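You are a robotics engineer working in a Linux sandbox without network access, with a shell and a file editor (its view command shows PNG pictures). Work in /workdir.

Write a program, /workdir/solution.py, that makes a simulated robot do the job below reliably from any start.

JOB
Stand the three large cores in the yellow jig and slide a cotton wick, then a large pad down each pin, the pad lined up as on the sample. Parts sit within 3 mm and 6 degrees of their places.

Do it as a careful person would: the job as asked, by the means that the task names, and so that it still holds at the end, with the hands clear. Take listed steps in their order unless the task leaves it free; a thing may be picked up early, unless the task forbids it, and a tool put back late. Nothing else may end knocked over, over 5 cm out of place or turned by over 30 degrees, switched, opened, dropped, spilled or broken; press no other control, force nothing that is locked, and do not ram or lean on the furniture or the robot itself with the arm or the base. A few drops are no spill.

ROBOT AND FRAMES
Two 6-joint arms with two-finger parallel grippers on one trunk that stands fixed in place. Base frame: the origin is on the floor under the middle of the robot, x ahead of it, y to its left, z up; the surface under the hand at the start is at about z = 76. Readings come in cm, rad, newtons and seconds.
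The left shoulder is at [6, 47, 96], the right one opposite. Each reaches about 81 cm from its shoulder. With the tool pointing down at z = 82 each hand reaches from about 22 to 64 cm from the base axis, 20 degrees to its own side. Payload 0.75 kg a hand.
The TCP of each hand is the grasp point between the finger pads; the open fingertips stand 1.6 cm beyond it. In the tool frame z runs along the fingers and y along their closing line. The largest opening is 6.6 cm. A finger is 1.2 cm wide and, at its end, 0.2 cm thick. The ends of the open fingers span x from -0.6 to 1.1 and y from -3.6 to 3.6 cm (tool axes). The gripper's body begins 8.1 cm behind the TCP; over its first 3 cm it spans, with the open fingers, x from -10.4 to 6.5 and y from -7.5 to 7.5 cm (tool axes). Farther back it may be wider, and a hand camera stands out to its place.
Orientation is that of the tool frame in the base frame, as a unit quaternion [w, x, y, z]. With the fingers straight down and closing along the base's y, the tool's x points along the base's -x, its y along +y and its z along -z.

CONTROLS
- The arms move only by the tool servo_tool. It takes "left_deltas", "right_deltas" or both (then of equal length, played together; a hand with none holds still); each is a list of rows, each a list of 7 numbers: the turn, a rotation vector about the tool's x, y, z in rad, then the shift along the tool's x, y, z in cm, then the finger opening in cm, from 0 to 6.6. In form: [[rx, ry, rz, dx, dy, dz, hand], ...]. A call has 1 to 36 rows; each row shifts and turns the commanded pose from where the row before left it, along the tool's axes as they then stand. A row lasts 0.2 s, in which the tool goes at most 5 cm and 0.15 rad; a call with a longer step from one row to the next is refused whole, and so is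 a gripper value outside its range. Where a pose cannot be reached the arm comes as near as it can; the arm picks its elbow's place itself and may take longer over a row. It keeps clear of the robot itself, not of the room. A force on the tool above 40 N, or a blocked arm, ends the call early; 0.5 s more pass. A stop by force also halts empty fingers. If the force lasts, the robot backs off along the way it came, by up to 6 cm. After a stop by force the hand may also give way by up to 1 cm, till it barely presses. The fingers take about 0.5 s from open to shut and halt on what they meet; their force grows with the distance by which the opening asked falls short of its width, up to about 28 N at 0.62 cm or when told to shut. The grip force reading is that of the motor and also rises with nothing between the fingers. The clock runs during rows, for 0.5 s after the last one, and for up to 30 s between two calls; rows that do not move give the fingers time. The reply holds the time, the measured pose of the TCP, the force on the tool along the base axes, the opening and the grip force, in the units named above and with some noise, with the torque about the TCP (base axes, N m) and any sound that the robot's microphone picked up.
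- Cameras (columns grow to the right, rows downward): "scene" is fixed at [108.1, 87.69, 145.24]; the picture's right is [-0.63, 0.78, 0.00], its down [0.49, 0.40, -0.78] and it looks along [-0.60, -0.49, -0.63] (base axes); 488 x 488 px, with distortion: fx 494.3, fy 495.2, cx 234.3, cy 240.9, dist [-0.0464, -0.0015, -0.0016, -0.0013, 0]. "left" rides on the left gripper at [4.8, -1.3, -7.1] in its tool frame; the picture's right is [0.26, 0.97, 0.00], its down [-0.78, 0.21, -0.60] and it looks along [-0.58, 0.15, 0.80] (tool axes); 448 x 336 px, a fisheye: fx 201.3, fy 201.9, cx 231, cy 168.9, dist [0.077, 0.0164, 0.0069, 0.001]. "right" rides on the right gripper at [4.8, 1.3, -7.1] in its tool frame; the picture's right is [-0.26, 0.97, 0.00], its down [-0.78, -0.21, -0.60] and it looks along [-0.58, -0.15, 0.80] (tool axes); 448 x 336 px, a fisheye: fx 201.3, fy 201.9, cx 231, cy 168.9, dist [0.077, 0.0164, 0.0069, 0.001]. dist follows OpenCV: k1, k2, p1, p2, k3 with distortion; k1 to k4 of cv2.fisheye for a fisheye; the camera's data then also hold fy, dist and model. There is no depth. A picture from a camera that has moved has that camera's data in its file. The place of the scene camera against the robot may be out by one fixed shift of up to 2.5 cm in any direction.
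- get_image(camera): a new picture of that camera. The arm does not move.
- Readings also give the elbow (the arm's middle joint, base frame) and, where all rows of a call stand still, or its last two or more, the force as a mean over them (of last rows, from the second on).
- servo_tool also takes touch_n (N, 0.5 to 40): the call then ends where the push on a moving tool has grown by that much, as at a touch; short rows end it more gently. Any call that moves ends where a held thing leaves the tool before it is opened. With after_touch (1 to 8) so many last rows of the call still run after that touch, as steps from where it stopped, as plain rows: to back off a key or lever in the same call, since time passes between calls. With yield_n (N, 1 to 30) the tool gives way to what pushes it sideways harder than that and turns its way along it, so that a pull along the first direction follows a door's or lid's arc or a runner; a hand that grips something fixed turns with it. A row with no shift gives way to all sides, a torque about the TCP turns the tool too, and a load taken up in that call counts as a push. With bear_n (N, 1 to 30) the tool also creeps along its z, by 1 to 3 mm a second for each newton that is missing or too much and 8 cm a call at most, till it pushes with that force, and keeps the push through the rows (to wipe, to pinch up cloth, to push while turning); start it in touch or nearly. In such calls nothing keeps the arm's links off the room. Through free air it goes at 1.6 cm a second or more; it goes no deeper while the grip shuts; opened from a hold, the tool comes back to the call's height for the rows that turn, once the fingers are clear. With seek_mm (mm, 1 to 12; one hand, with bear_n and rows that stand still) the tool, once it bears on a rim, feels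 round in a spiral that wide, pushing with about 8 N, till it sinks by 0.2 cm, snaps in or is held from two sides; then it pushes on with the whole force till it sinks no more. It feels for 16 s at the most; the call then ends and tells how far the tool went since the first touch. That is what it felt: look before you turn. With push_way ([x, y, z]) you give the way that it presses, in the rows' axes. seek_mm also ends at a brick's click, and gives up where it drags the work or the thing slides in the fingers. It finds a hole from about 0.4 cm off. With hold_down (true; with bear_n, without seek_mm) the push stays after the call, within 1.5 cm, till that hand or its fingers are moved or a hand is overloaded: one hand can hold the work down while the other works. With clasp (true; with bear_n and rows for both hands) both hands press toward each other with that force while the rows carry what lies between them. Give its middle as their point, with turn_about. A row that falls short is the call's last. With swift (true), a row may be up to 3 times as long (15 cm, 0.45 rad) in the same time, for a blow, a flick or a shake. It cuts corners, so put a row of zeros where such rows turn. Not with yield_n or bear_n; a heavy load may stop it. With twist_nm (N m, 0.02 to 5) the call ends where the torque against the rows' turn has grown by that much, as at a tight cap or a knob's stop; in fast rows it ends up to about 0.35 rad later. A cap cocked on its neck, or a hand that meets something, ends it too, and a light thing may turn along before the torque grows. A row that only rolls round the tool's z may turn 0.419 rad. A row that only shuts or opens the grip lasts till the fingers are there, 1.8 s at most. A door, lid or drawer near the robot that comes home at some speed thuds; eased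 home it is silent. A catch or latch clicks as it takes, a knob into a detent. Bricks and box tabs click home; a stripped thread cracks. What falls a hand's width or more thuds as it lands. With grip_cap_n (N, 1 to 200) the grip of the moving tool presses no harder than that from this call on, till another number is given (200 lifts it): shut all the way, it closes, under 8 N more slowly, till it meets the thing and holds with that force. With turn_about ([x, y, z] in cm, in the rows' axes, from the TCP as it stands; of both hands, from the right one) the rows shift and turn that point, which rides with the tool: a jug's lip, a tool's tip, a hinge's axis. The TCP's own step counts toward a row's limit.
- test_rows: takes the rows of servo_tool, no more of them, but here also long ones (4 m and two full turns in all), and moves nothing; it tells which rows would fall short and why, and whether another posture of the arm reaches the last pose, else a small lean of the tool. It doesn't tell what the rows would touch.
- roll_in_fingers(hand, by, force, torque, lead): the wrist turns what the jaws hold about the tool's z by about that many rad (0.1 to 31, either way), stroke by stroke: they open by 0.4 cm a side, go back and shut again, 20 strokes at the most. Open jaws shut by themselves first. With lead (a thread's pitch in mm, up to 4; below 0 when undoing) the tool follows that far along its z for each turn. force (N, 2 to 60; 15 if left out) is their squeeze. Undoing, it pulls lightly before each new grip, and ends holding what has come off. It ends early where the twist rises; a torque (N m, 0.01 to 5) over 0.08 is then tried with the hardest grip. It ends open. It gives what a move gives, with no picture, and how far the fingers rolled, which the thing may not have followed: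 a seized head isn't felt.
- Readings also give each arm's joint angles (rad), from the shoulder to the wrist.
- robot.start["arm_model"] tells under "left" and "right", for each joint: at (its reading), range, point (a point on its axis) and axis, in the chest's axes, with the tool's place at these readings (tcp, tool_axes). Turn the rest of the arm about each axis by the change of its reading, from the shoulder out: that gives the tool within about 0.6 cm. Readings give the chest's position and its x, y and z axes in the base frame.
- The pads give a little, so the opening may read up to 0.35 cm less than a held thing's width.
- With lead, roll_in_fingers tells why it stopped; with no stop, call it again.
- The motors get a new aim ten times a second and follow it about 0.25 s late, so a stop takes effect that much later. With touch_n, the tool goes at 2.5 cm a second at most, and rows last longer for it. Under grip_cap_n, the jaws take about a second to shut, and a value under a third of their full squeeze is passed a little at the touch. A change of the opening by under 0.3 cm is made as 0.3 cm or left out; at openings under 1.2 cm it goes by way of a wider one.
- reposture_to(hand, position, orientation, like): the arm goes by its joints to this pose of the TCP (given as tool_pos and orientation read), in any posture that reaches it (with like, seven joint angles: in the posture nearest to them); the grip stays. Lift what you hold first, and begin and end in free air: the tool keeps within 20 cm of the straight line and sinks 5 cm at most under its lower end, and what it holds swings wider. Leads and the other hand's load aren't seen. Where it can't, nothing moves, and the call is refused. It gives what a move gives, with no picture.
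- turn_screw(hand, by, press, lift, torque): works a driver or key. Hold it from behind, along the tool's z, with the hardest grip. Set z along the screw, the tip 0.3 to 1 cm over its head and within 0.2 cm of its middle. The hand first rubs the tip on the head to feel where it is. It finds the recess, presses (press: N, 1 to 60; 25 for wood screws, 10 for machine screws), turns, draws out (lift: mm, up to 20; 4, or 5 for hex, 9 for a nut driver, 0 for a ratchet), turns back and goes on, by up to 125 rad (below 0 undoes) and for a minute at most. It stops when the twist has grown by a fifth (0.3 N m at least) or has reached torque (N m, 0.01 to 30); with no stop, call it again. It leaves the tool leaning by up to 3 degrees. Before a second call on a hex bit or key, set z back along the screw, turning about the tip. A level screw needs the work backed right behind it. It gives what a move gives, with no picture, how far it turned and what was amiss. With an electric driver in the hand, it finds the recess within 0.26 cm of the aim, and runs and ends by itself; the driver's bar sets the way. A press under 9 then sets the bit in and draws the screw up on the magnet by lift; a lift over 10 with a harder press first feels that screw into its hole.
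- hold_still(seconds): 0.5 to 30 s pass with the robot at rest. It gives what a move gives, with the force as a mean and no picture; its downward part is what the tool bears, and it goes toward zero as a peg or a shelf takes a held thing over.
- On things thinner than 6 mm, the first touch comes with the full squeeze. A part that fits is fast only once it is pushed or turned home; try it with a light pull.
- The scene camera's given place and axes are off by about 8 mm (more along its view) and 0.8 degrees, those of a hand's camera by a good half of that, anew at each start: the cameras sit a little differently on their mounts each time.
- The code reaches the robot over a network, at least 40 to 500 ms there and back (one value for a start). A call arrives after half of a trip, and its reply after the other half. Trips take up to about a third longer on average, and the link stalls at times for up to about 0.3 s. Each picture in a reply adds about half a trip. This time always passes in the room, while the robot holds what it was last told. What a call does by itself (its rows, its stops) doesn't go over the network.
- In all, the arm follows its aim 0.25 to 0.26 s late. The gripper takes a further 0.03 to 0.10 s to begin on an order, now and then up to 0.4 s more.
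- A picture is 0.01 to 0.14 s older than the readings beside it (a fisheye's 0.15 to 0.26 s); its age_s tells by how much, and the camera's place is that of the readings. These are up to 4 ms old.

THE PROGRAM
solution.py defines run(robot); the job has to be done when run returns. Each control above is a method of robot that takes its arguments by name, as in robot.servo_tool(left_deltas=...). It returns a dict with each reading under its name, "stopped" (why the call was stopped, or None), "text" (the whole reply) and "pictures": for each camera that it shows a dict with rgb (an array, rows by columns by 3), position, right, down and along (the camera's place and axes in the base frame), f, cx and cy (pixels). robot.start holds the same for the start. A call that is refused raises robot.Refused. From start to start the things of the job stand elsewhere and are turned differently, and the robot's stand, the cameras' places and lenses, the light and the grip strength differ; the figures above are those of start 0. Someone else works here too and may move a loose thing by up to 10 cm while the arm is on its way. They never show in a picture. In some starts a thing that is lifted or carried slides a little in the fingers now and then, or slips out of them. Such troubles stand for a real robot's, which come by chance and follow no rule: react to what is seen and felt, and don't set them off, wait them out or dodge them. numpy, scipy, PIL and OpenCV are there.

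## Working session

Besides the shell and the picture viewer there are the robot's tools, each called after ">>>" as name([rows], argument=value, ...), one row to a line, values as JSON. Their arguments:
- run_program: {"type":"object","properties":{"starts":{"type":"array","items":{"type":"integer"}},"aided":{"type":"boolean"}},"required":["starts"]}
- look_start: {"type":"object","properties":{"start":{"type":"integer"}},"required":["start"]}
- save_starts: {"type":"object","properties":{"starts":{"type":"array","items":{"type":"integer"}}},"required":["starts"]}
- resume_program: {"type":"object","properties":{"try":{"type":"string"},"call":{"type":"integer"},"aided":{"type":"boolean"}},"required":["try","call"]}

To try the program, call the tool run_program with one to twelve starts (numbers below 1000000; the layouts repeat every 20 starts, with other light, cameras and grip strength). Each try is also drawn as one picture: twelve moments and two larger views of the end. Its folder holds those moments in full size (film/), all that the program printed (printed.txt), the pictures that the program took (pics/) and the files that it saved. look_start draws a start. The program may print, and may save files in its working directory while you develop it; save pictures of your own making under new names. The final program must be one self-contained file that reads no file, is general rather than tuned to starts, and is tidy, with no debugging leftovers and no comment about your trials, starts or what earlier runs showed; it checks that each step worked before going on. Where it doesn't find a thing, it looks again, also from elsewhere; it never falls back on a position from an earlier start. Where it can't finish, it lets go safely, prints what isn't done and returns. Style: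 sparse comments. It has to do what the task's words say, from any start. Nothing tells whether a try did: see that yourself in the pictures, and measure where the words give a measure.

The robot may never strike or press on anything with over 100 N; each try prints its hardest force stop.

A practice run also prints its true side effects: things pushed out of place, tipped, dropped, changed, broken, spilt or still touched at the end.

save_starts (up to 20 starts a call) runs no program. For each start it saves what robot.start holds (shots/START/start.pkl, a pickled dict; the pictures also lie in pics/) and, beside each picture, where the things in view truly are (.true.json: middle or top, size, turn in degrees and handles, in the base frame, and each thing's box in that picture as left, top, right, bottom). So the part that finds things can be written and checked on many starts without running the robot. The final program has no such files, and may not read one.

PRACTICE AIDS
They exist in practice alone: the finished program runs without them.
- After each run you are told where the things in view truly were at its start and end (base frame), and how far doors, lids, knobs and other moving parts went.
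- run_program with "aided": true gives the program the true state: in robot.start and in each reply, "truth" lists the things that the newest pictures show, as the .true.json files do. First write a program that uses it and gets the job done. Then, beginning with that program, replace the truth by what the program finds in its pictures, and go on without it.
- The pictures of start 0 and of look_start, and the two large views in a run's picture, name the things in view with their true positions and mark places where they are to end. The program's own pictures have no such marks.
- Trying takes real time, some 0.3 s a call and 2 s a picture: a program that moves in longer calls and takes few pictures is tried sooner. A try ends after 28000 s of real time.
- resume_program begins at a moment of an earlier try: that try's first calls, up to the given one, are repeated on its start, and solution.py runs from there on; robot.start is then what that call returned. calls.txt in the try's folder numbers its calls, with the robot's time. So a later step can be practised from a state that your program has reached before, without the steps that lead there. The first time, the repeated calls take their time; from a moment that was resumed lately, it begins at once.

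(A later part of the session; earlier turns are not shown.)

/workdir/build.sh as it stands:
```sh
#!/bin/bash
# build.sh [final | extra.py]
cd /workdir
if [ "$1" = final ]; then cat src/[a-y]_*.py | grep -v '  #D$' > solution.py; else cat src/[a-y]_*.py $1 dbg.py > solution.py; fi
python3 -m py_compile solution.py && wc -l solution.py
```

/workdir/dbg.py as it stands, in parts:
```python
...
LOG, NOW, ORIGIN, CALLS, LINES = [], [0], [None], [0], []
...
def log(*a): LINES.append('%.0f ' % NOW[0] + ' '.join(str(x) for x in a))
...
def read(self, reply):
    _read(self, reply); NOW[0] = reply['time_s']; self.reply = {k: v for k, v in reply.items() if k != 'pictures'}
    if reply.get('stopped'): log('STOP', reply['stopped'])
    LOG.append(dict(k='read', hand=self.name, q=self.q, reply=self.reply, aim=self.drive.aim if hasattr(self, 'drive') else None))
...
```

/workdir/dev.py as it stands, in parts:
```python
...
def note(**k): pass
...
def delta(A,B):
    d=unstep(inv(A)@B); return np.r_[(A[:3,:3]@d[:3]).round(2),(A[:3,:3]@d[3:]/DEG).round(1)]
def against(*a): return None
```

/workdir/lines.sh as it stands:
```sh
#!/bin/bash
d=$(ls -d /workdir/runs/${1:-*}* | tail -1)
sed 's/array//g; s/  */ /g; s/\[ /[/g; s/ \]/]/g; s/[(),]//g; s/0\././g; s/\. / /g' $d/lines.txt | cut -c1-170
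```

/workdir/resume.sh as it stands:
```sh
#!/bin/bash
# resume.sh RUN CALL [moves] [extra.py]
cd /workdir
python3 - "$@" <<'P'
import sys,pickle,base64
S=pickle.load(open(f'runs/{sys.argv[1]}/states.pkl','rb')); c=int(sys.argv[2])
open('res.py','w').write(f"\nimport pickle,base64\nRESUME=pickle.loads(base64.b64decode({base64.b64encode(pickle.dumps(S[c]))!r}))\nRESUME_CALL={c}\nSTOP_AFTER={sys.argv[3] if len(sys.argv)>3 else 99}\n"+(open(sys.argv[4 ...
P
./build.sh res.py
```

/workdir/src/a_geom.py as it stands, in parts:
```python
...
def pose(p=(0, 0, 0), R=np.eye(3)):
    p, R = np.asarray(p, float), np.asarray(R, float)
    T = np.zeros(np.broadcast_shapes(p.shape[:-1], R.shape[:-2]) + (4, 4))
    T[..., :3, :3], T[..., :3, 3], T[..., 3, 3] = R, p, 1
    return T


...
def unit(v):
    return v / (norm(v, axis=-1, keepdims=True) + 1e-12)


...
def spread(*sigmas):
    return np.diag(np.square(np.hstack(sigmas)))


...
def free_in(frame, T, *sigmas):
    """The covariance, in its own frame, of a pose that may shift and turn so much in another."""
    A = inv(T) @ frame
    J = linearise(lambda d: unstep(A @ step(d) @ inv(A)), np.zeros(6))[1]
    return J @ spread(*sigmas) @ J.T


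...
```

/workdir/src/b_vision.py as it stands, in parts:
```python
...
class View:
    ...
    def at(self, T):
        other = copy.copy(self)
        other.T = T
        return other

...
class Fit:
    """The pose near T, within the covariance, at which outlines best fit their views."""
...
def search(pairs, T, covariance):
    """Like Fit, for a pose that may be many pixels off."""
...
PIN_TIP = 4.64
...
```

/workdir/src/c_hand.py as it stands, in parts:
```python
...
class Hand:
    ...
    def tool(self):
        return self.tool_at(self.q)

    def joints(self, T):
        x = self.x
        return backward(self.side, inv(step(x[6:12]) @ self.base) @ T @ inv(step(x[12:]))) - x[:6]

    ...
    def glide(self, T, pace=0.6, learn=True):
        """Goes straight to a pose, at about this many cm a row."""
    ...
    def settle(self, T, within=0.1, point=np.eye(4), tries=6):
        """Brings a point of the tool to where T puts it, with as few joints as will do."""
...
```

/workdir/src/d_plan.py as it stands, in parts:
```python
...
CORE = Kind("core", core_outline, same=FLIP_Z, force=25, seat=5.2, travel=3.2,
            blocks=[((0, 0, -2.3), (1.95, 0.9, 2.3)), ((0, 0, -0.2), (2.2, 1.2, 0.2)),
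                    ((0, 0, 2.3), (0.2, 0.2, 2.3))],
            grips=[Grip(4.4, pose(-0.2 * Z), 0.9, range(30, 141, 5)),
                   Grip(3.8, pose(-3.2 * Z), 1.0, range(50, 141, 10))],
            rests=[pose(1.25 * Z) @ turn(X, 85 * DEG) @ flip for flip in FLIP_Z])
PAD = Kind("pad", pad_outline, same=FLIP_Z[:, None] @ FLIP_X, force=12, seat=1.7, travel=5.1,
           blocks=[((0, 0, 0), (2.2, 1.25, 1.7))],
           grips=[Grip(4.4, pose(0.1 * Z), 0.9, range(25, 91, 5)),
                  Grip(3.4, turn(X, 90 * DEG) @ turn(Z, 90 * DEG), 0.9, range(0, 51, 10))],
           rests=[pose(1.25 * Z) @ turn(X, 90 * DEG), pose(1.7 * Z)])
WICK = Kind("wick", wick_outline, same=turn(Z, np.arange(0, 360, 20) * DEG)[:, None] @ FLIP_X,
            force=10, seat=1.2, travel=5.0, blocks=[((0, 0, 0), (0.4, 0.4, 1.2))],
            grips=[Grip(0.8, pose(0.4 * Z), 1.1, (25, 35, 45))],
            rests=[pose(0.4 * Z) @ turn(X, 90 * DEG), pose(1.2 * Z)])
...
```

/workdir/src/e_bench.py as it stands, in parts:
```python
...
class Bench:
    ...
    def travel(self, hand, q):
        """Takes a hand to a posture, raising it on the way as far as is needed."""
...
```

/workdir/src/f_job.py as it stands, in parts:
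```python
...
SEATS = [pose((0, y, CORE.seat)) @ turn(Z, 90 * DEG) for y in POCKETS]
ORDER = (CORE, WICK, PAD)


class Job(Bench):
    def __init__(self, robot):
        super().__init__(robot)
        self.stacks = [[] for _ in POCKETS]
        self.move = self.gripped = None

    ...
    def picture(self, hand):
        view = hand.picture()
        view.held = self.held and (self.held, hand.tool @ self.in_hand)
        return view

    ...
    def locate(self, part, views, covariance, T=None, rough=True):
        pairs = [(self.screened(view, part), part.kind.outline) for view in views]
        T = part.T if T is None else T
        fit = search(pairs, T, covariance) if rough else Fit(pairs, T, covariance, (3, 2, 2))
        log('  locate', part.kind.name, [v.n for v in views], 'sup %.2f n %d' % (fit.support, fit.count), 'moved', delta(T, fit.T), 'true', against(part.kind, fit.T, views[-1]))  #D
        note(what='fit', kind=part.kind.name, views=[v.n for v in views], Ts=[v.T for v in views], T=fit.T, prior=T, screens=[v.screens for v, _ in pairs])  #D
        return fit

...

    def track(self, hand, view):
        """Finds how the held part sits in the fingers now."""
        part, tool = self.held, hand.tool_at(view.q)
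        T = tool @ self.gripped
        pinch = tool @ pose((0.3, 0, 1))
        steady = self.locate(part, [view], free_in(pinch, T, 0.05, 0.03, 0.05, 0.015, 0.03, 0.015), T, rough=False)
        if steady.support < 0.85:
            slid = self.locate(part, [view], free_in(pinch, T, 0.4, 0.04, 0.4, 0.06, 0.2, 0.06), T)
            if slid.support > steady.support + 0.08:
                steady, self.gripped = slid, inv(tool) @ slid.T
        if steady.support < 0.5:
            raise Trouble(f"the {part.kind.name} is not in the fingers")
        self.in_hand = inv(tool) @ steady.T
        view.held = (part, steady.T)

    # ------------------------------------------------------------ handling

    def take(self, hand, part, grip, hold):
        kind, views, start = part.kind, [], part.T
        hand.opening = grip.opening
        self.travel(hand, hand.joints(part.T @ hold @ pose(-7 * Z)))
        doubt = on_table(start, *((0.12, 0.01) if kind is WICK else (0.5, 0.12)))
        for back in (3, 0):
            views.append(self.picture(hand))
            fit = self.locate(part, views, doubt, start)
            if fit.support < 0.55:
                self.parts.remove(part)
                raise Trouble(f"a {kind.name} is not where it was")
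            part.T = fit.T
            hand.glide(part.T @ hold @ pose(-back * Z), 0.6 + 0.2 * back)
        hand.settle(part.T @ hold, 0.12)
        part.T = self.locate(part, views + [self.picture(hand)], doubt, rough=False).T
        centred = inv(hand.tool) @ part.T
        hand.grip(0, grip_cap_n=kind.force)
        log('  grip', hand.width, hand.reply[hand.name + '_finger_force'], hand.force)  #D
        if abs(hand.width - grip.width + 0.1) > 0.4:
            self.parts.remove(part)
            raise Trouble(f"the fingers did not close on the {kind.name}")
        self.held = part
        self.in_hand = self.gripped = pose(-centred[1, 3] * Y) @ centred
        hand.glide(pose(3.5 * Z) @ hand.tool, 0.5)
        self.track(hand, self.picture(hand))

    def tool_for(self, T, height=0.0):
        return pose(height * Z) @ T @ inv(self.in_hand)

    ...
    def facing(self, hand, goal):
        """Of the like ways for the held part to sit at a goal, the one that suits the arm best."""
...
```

```bash
cd /workdir && export OMP_NUM_THREADS=1 && python3 - <<'E'
p='src/f_job.py'; s=open(p).read()
i=s.index("    def track("); j=s.index("    # ------------------------------------------------------------ handling")
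s=s[:i]+'''    def track(self, hand, view):
        """Follows how the held part sits in the fingers, where it may slide."""
        glimpse = (view.at(hand.mount), self.held.kind.outline)
        T, doubt = self.gripped
        fit = Fit([glimpse], self.in_hand, free_in(PINCH, T, [0.04] * 3, [0.02] * 3), (2, 2))
        log('  track', view.n, 'sup %.2f n %d' % (fit.support, fit.count))  #D
        if fit.support < 0.75:
            loose = free_in(PINCH, T, 0.3, 0.04, 0.3, 0.05, 0.12, 0.05)
            slid = search([glimpse], self.in_hand, loose)
            log('    slid', 'sup %.2f n %d' % (slid.support, slid.count), delta(self.in_hand, slid.T))  #D
            if slid.support > max(0.68, fit.support + 0.2):
                T, doubt = self.gripped = self.in_hand, loose
                fit, self.in_hand, self.glimpses = slid, slid.T, []
        if fit.support > 0.5:
            self.glimpses = self.glimpses[-2:] + [glimpse]
            self.in_hand = Fit(self.glimpses, T, doubt, (2, 2), start=self.in_hand).T
        view.held = (self.held, hand.tool @ self.in_hand)
        log('    in hand', self.in_hand[:3, 3].round(2), delta(T, self.in_hand), against(self.held.kind, hand.tool @ self.in_hand, view))  #D
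        note(what='fit', kind=self.held.kind.name, views=[view.n], Ts=[view.T], T=hand.tool @ self.in_hand, prior=T, screens=[[]])  #D
        return view

'''+s[j:]
s=s.replace("ORDER = (CORE, WICK, PAD)\n","ORDER = (CORE, WICK, PAD)\nPINCH = pose((0.3, 0, 1))\n")
s=s.replace("self.move = self.gripped = None","self.move, self.gripped, self.glimpses = None, None, []")
s=s.replace('''        self.in_hand = self.gripped = pose(-centred[1, 3] * Y) @ centred
''','''        self.in_hand, self.glimpses = pose(-centred[1, 3] * Y) @ centred, []
        self.gripped = self.in_hand, free_in(PINCH, self.in_hand, 0.05, 0.03, 0.05, 0.015, 0.025, 0.015)
''')
open(p,'w').write(s)
p='src/d_plan.py'; s=open(p).read()
s=s.replace("force=10, seat=1.2, travel=5.0","force=10, seat=1.8, travel=4.5")
open(p,'w').write(s)
E
cat > exp5.py <<'E'
def thread(self, hand, core):
    kind = self.held.kind
    goal = self.facing(hand, core.T @ pose(kind.seat * Z))
    on_core, views = inv(core.T) @ goal, []
    for side in (-1, 1):
        over = self.tool_for(goal, kind.travel + 0.7)
        aside = pose(side * 3 * over[:3, 1]) @ over
        self.travel(hand, hand.joints(aside))
        views.append(self.track(hand, self.picture(hand)))
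    core.T = self.locate(core, views, spread([0.1] * 3, [0.02] * 3)).T
    away = unit(over[:3, 2] * (1, 1, 0)); left = np.cross(Z, away); log('away', away)
    for a, b in ((0,0),(.15,0),(-.15,0),(.3,0),(-.3,0),(0,.15),(0,-.15),(0,.25),(.45,0)):
        along = lambda height: pose(a*away+b*left) @ core.T @ pose(height * Z) @ on_core @ inv(self.in_hand)
        end = self.in_hand @ inv(on_core) @ pose((kind.seat-1.2)*Z)
        hand.glide(along(kind.travel+.2), 0.5)
        hand.settle(along(kind.travel), 0.06, end)
        v = self.track(hand, self.picture(hand))
        def rel(): 
            d = (hand.tool @ end)[:3, 3] - (core.T @ pose(PIN_TIP*Z))[:3, 3]; return np.array([d@away, d@left, d[2]]).round(2)
        def tru(v):
            w, c = (min([t for t in v.truth if t['name'] == n], key=lambda t: norm(np.array(t['centre']) - ORIGIN[0] - hand.tool[:3, 3])) for n in ('cotton wick', 'large core'))
            d = np.array(w['centre']) - c['centre']; return np.array([d@away, d@left, d[2]-1.2-PIN_TIP]).round(2), w['tilt'], c['tilt']
        log('TRY', a, b, rel(), tru(v))
        hand.glide(along(kind.travel-1.4), 0.2, learn=False)
        v = self.picture(hand)
        log('RES', v.n, rel(), tru(v), hand.force)
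        hand.glide(pose(1.6*Z) @ hand.tool, 0.4, learn=False)
    raise SystemError('done')
Job.thread = thread
E
./resume.sh 012_start8 215 9 exp5.py
```

```text
1352 solution.py
```

>>> resume_program(try="012_start8", call=215, aided=true)

```text
start 8: the program crashed; ended at 427 s after 0 calls; force stops 0; side effects: none; picture: runs/013_start8/film.png
truly, at the start (base frame, cm): large core middle [40.7, 27.7, 77.3], turned 116.0 degrees; cotton wick middle [33.0, -2.9, 77.8], turned -90.0 degrees; large pad middle [51.2, -27.6, 77.2], turned 1.0 degrees; large core middle [32.8, 16.4, 77.3], turned 69.0 degrees; cotton wick middle [33.0, -6.5, 77.8], turned -90.0 degrees; large pad middle [36.0, -23.7, 77.2], turned 19.0 degrees; large core middle [29.5, 5.4, 77.3], turned 89.0 degrees; cotton wick middle [33.0, -10.1, 77.8], turned -90.0 degrees; large pad middle [49.1, -20.2, 77.2], turned -156.0 degrees; bench scale tare button middle [52.4, 16.5, 77.9], slid to -0.0 (shut 0.0, open 0.2); batch card middle [56.0, 2.0, 76.1], turned -86.0 degrees; bench scale middle [61.0, 22.0, 76.9], turned -90.0 degrees; sponge middle [68.0, -24.0, 77.6]; ink pad middle [68.5, -10.0, 76.8], turned -90.0 degrees; vaporiser core middle [55.7, 41.3, 77.2], turned -86.0 degrees; rubber stamp middle [68.0, 2.0, 79.9], turned -90.0 degrees
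truly, at the end (base frame, cm): large core middle [43.5, 4.6, 81.2], turned 90.0 degrees; cotton wick middle [43.5, 4.6, 83.1], turned -5.0 degrees; large pad middle [51.2, -27.6, 77.2], turned 1.0 degrees; large core middle [43.5, -8.6, 81.2], turned 89.0 degrees; cotton wick middle [48.1, -3.8, 76.4], turned -114.0 degrees; large pad middle [36.0, -23.7, 77.2], turned 19.0 degrees; large core middle [43.5, -2.0, 81.2], turned 90.0 degrees; cotton wick middle [33.0, -10.1, 77.8], turned -90.0 degrees; large pad middle [49.1, -20.2, 77.2], turned -156.0 degrees; batch card middle [56.0, 2.0, 76.1], turned -86.0 degrees; bench scale tare button middle [52.4, 16.5, 77.9], slid to -0.0 (shut 0.0, open 0.2); rubber stamp middle [68.0, 2.0, 79.9], turned -90.0 degrees; bench scale middle [61.0, 22.0, 76.9], turned -90.0 degrees; ink pad middle [68.5, -10.0, 76.8], turned -90.0 degrees; sponge middle [68.0, -24.0, 77.6]; vaporiser core middle [55.7, 41.3, 77.2], turned -86.0 degrees
truly, parts that move: bench scale tare button slides from 0 (shut) to 2 (open) mm: -0 at the start, -0 to -0 on the way, -0 at the end
Traceback (most recent call last):
  File "solution.py", line 1349, in run
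    if w: ORIGIN[0] = np.array([w[0][0] + 10.5, next(y for y in (-12, -7, -2, 3, 8) if min(abs(w[0][1] + 4.5 - y - k * 3.6) for k in (-1, 0, 1)) < .12), 76])
                                                ~~~~^^^^^^^^^^^^^^^^^^^^^^^^^^^^^^^^^^^^^^^^^^^^^^^^^^^^^^^^^^^^^^^^^^^^^^^^^^^^^^^^^^^^^^^^^^^^^^^^^^^
StopIteration
```

```bash
cd /workdir && ./lines.sh | grep -v settle
```

```text
sed: can't read /workdir/runs/013_start8/lines.txt: No such file or directory
```

```bash
cd /workdir && sed -i "s/    if w: ORIGIN\[0\]/    if w and 'RESUME' not in globals(): ORIGIN[0]/" dbg.py && ./resume.sh 012_start8 215 9 exp5.py
```

```text
1352 solution.py
```

>>> resume_program(try="012_start8", call=215, aided=true)

```text
start 8: the program ran to its end; ended at 555 s after 84 calls; force stops 0; side effects: w wick2 is still touched; picture: runs/014_start8/film.png
truly, at the start (base frame, cm): large core middle [40.7, 27.7, 77.3], turned 116.0 degrees; cotton wick middle [33.0, -2.9, 77.8], turned -90.0 degrees; large pad middle [51.2, -27.6, 77.2], turned 1.0 degrees; large core middle [32.8, 16.4, 77.3], turned 69.0 degrees; cotton wick middle [33.0, -6.5, 77.8], turned -90.0 degrees; large pad middle [36.0, -23.7, 77.2], turned 19.0 degrees; large core middle [29.5, 5.4, 77.3], turned 89.0 degrees; cotton wick middle [33.0, -10.1, 77.8], turned -90.0 degrees; large pad middle [49.1, -20.2, 77.2], turned -156.0 degrees; bench scale tare button middle [52.4, 16.5, 77.9], slid to -0.0 (shut 0.0, open 0.2); batch card middle [56.0, 2.0, 76.1], turned -86.0 degrees; bench scale middle [61.0, 22.0, 76.9], turned -90.0 degrees; sponge middle [68.0, -24.0, 77.6]; ink pad middle [68.5, -10.0, 76.8], turned -90.0 degrees; vaporiser core middle [55.7, 41.3,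 77.2], turned -86.0 degrees; rubber stamp middle [68.0, 2.0, 79.9], turned -90.0 degrees
truly, at the end (base frame, cm): large core middle [43.5, 4.6, 81.2], turned 90.0 degrees; cotton wick middle [43.5, 4.6, 83.1], turned -5.0 degrees; large pad middle [51.2, -27.6, 77.2], turned 1.0 degrees; large core middle [43.5, -8.6, 81.2], turned 90.0 degrees; cotton wick middle [48.1, -3.8, 76.4], turned -114.0 degrees; large pad middle [36.0, -23.7, 77.2], turned 19.0 degrees; large core middle [43.5, -2.0, 81.2], turned 90.0 degrees; cotton wick middle [44.0, -8.4, 88.1], turned -2.0 degrees; large pad middle [49.1, -20.2, 77.2], turned -156.0 degrees; batch card middle [56.0, 2.0, 76.1], turned -86.0 degrees; ink pad middle [68.5, -10.0, 76.8], turned -90.0 degrees; rubber stamp middle [68.0, 2.0, 79.9], turned -90.0 degrees; bench scale tare button middle [52.4, 16.5, 77.9], slid to -0.0 (shut 0.0, open 0.2); sponge middle [68.0, -24.0, 77.6]; vaporiser core middle [57.5, 45.9, 77.2], turned 78.0 degrees; vaporiser core middle [55.7, 41.3, 77.2], turned -86.0 degrees
truly, parts that move: bench scale tare button slides from 0 (shut) to 2 (open) mm: -0 at the start, -0 to -0 on the way, -0 at the end
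Traceback (most recent call last):
  File "solution.py", line 1350, in run
    try: _run(Spy(robot))
         ~~~~^^^^^^^^^^^^
  File "solution.py", line 1259, in run
    Job(robot).work()
    ~~~~~~~~~~~~~~~^^
  File "solution.py", line 1250, in work
    self.move_one(kind)
    ~~~~~~~~~~~~~^^^^^^
  File "solution.py", line 1216, in move_one
    self.thread(hand, stack[0])
    ~~~~~~~~~~~^^^^^^^^^^^^^^^^
  File "solution.py", line 1292, in thread
    raise SystemError('done')
SystemError: done
```

```bash
cd /workdir && ./lines.sh | grep -v settle
```

```text
427 CHECKPOINT 215 cpu 1
427 MOVE wick right [-1.5 -8.1] .8 25d -6.5
438 locate wick [0] sup .84 n 50 moved [.01 .02 - .1 .1 -.] true [  -.02 .] 0 0 -90
440 locate wick [0 1] sup .79 n 100 moved [.03 .01 .05 -.3 .8 .] true [-.02 -.01 -.05] 0 1 -90
444 locate wick [0 1 2] sup .85 n 150 moved [- .03 .02  -.5 .] true [-.02 -.04 -.06] 0 0 90
446 grip .68 11.9 [.5 1.4 .4]
448 track 3 sup .70 n 17
448 slid sup .80 n 17 [-.01 .01 -.18 -.7 6 .3]
448 in hand [.47 -.01 1.44] [-.01 -.01 - .2 -.2 -.1] [-.05 -.04 .01] 1 0 89
454 track 4 sup .75 n 17
454 in hand [.48 -.01 1.45] [.01 -.01 .01 .1 -.4 -.1] [-.02 .04 .12] 1 0 89
457 track 5 sup .85 n 17
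457 in hand [.49 - 1.46] [.01 - .01 .1 -.4 -.] [-.07 .1  .03] 1 0 88
457 locate core [4 5] sup .92 n 136 moved [.02 -.07 .02 .1 .5 .1] true [.02 .01 -.12] 0 0 -1
457 away [.95 .31 -.]
463 track 6 sup .80 n 17
463 in hand [.49 - 1.46] [.01 - .01  -.3 -.] [-.1  .07 .08] 1 0 89
463 TRY 0 0 [- .03 .47] [-.06 .13 .66] 1 0
466 RES 7 [-.06 -.14 -.98] [-.03 -.09 -.84] 1 0 [-1.4 -.9 -1.7]
470 track 8 sup .85 n 17
470 in hand [.49  1.46] [.01  .01  -.3 -.] [-.11 .04 .03] 1 1 88
470 TRY .15 0 [.19 -.01 .42] [.13 .06 .56] 1 0
472 RES 9 [.68 .07 -.13] [.57 .13 -.04] 1 2 [3.8 3.5 5.2]
481 track 10 sup .80 n 17
481 in hand [.49  1.45] [.01  .01  -.2 -.] [-.11 .07 -.] 1 0 88
481 TRY -.15 0 [-.12 -.04 .54] [-.19 .06 .66] 1 0
484 RES 11 [-.06 .07 -.86] [-.06 .13 -.64] 1 0 [1.5 2.7 -.8]
496 track 12 sup .80 n 17
496 in hand [.49  1.45] [.01  .01 - -.2 .] [-.05 .07 .06] 1 1 89
496 TRY .3 0 [.35 .01 .48] [.35 .1  .66] 1 0
499 RES 13 [.93 .08 -.15] [.66 .1  -.04] 1 3 [4 4.5 7.1]
506 track 14 sup .75 n 16
506 in hand [.5 - 1.45] [.02 - .01  - -.] [-.12 .04 .12] 2 1 88
506 TRY -.3 0 [-.34 -.03 .43] [-.41 .03 .66] 2 0
509 RES 15 [.22 .09 -.16] [-.06 .13 -.04] 1 3 [3.8 4.2 7.4]
514 track 16 sup .75 n 16
514 in hand [.5 - 1.46] [.02 - .01  .2 -.] [-.1  .09 .1] 2 1 88
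514 TRY 0 .15 [.02 .1 .45] [-.03 .22 .66] 2 0
517 RES 17 [.03 .07 -1.08] [.03 .09 -.94] 2 0 [5.1 6.8 -1.4]
525 track 18 sup .75 n 16
525 in hand [.5 -.01 1.45] [.03 -.01 .01 .1 .4 -.] [-.08 .03 .09] 2 1 89
525 TRY 0 -.15 [.01 -.15 .35] [-.03 -.09 .56] 2 0
528 RES 19 [-.07 -.22 -1.29] [-.03 -.09 -1.24] 2 1 [1 -.1 -2.6]
540 track 20 sup .75 n 16
540 in hand [.5 - 1.45] [.03 - .01  .5 .] [-.05 .04 .11] 2 1 88
540 TRY 0 .25 [.03 .36 .53] [.03 .41 .76] 2 0
543 RES 21 [.06 .18 -.97] [.03 .41 -.84] 1 2 [.5 .9 -1.2]
550 track 22 sup .75 n 16
550 in hand [.5 - 1.45] [.03 -  - .6 .] [-.1  .05 .06] 2 1 89
550 TRY .45 0 [.49 -.01 .38] [.44 .06 .56] 2 0
553 RES 23 [.44 -.13 -1.] [.41 -.03 -.84] 1 1 [1.2 .3 -2.]
```

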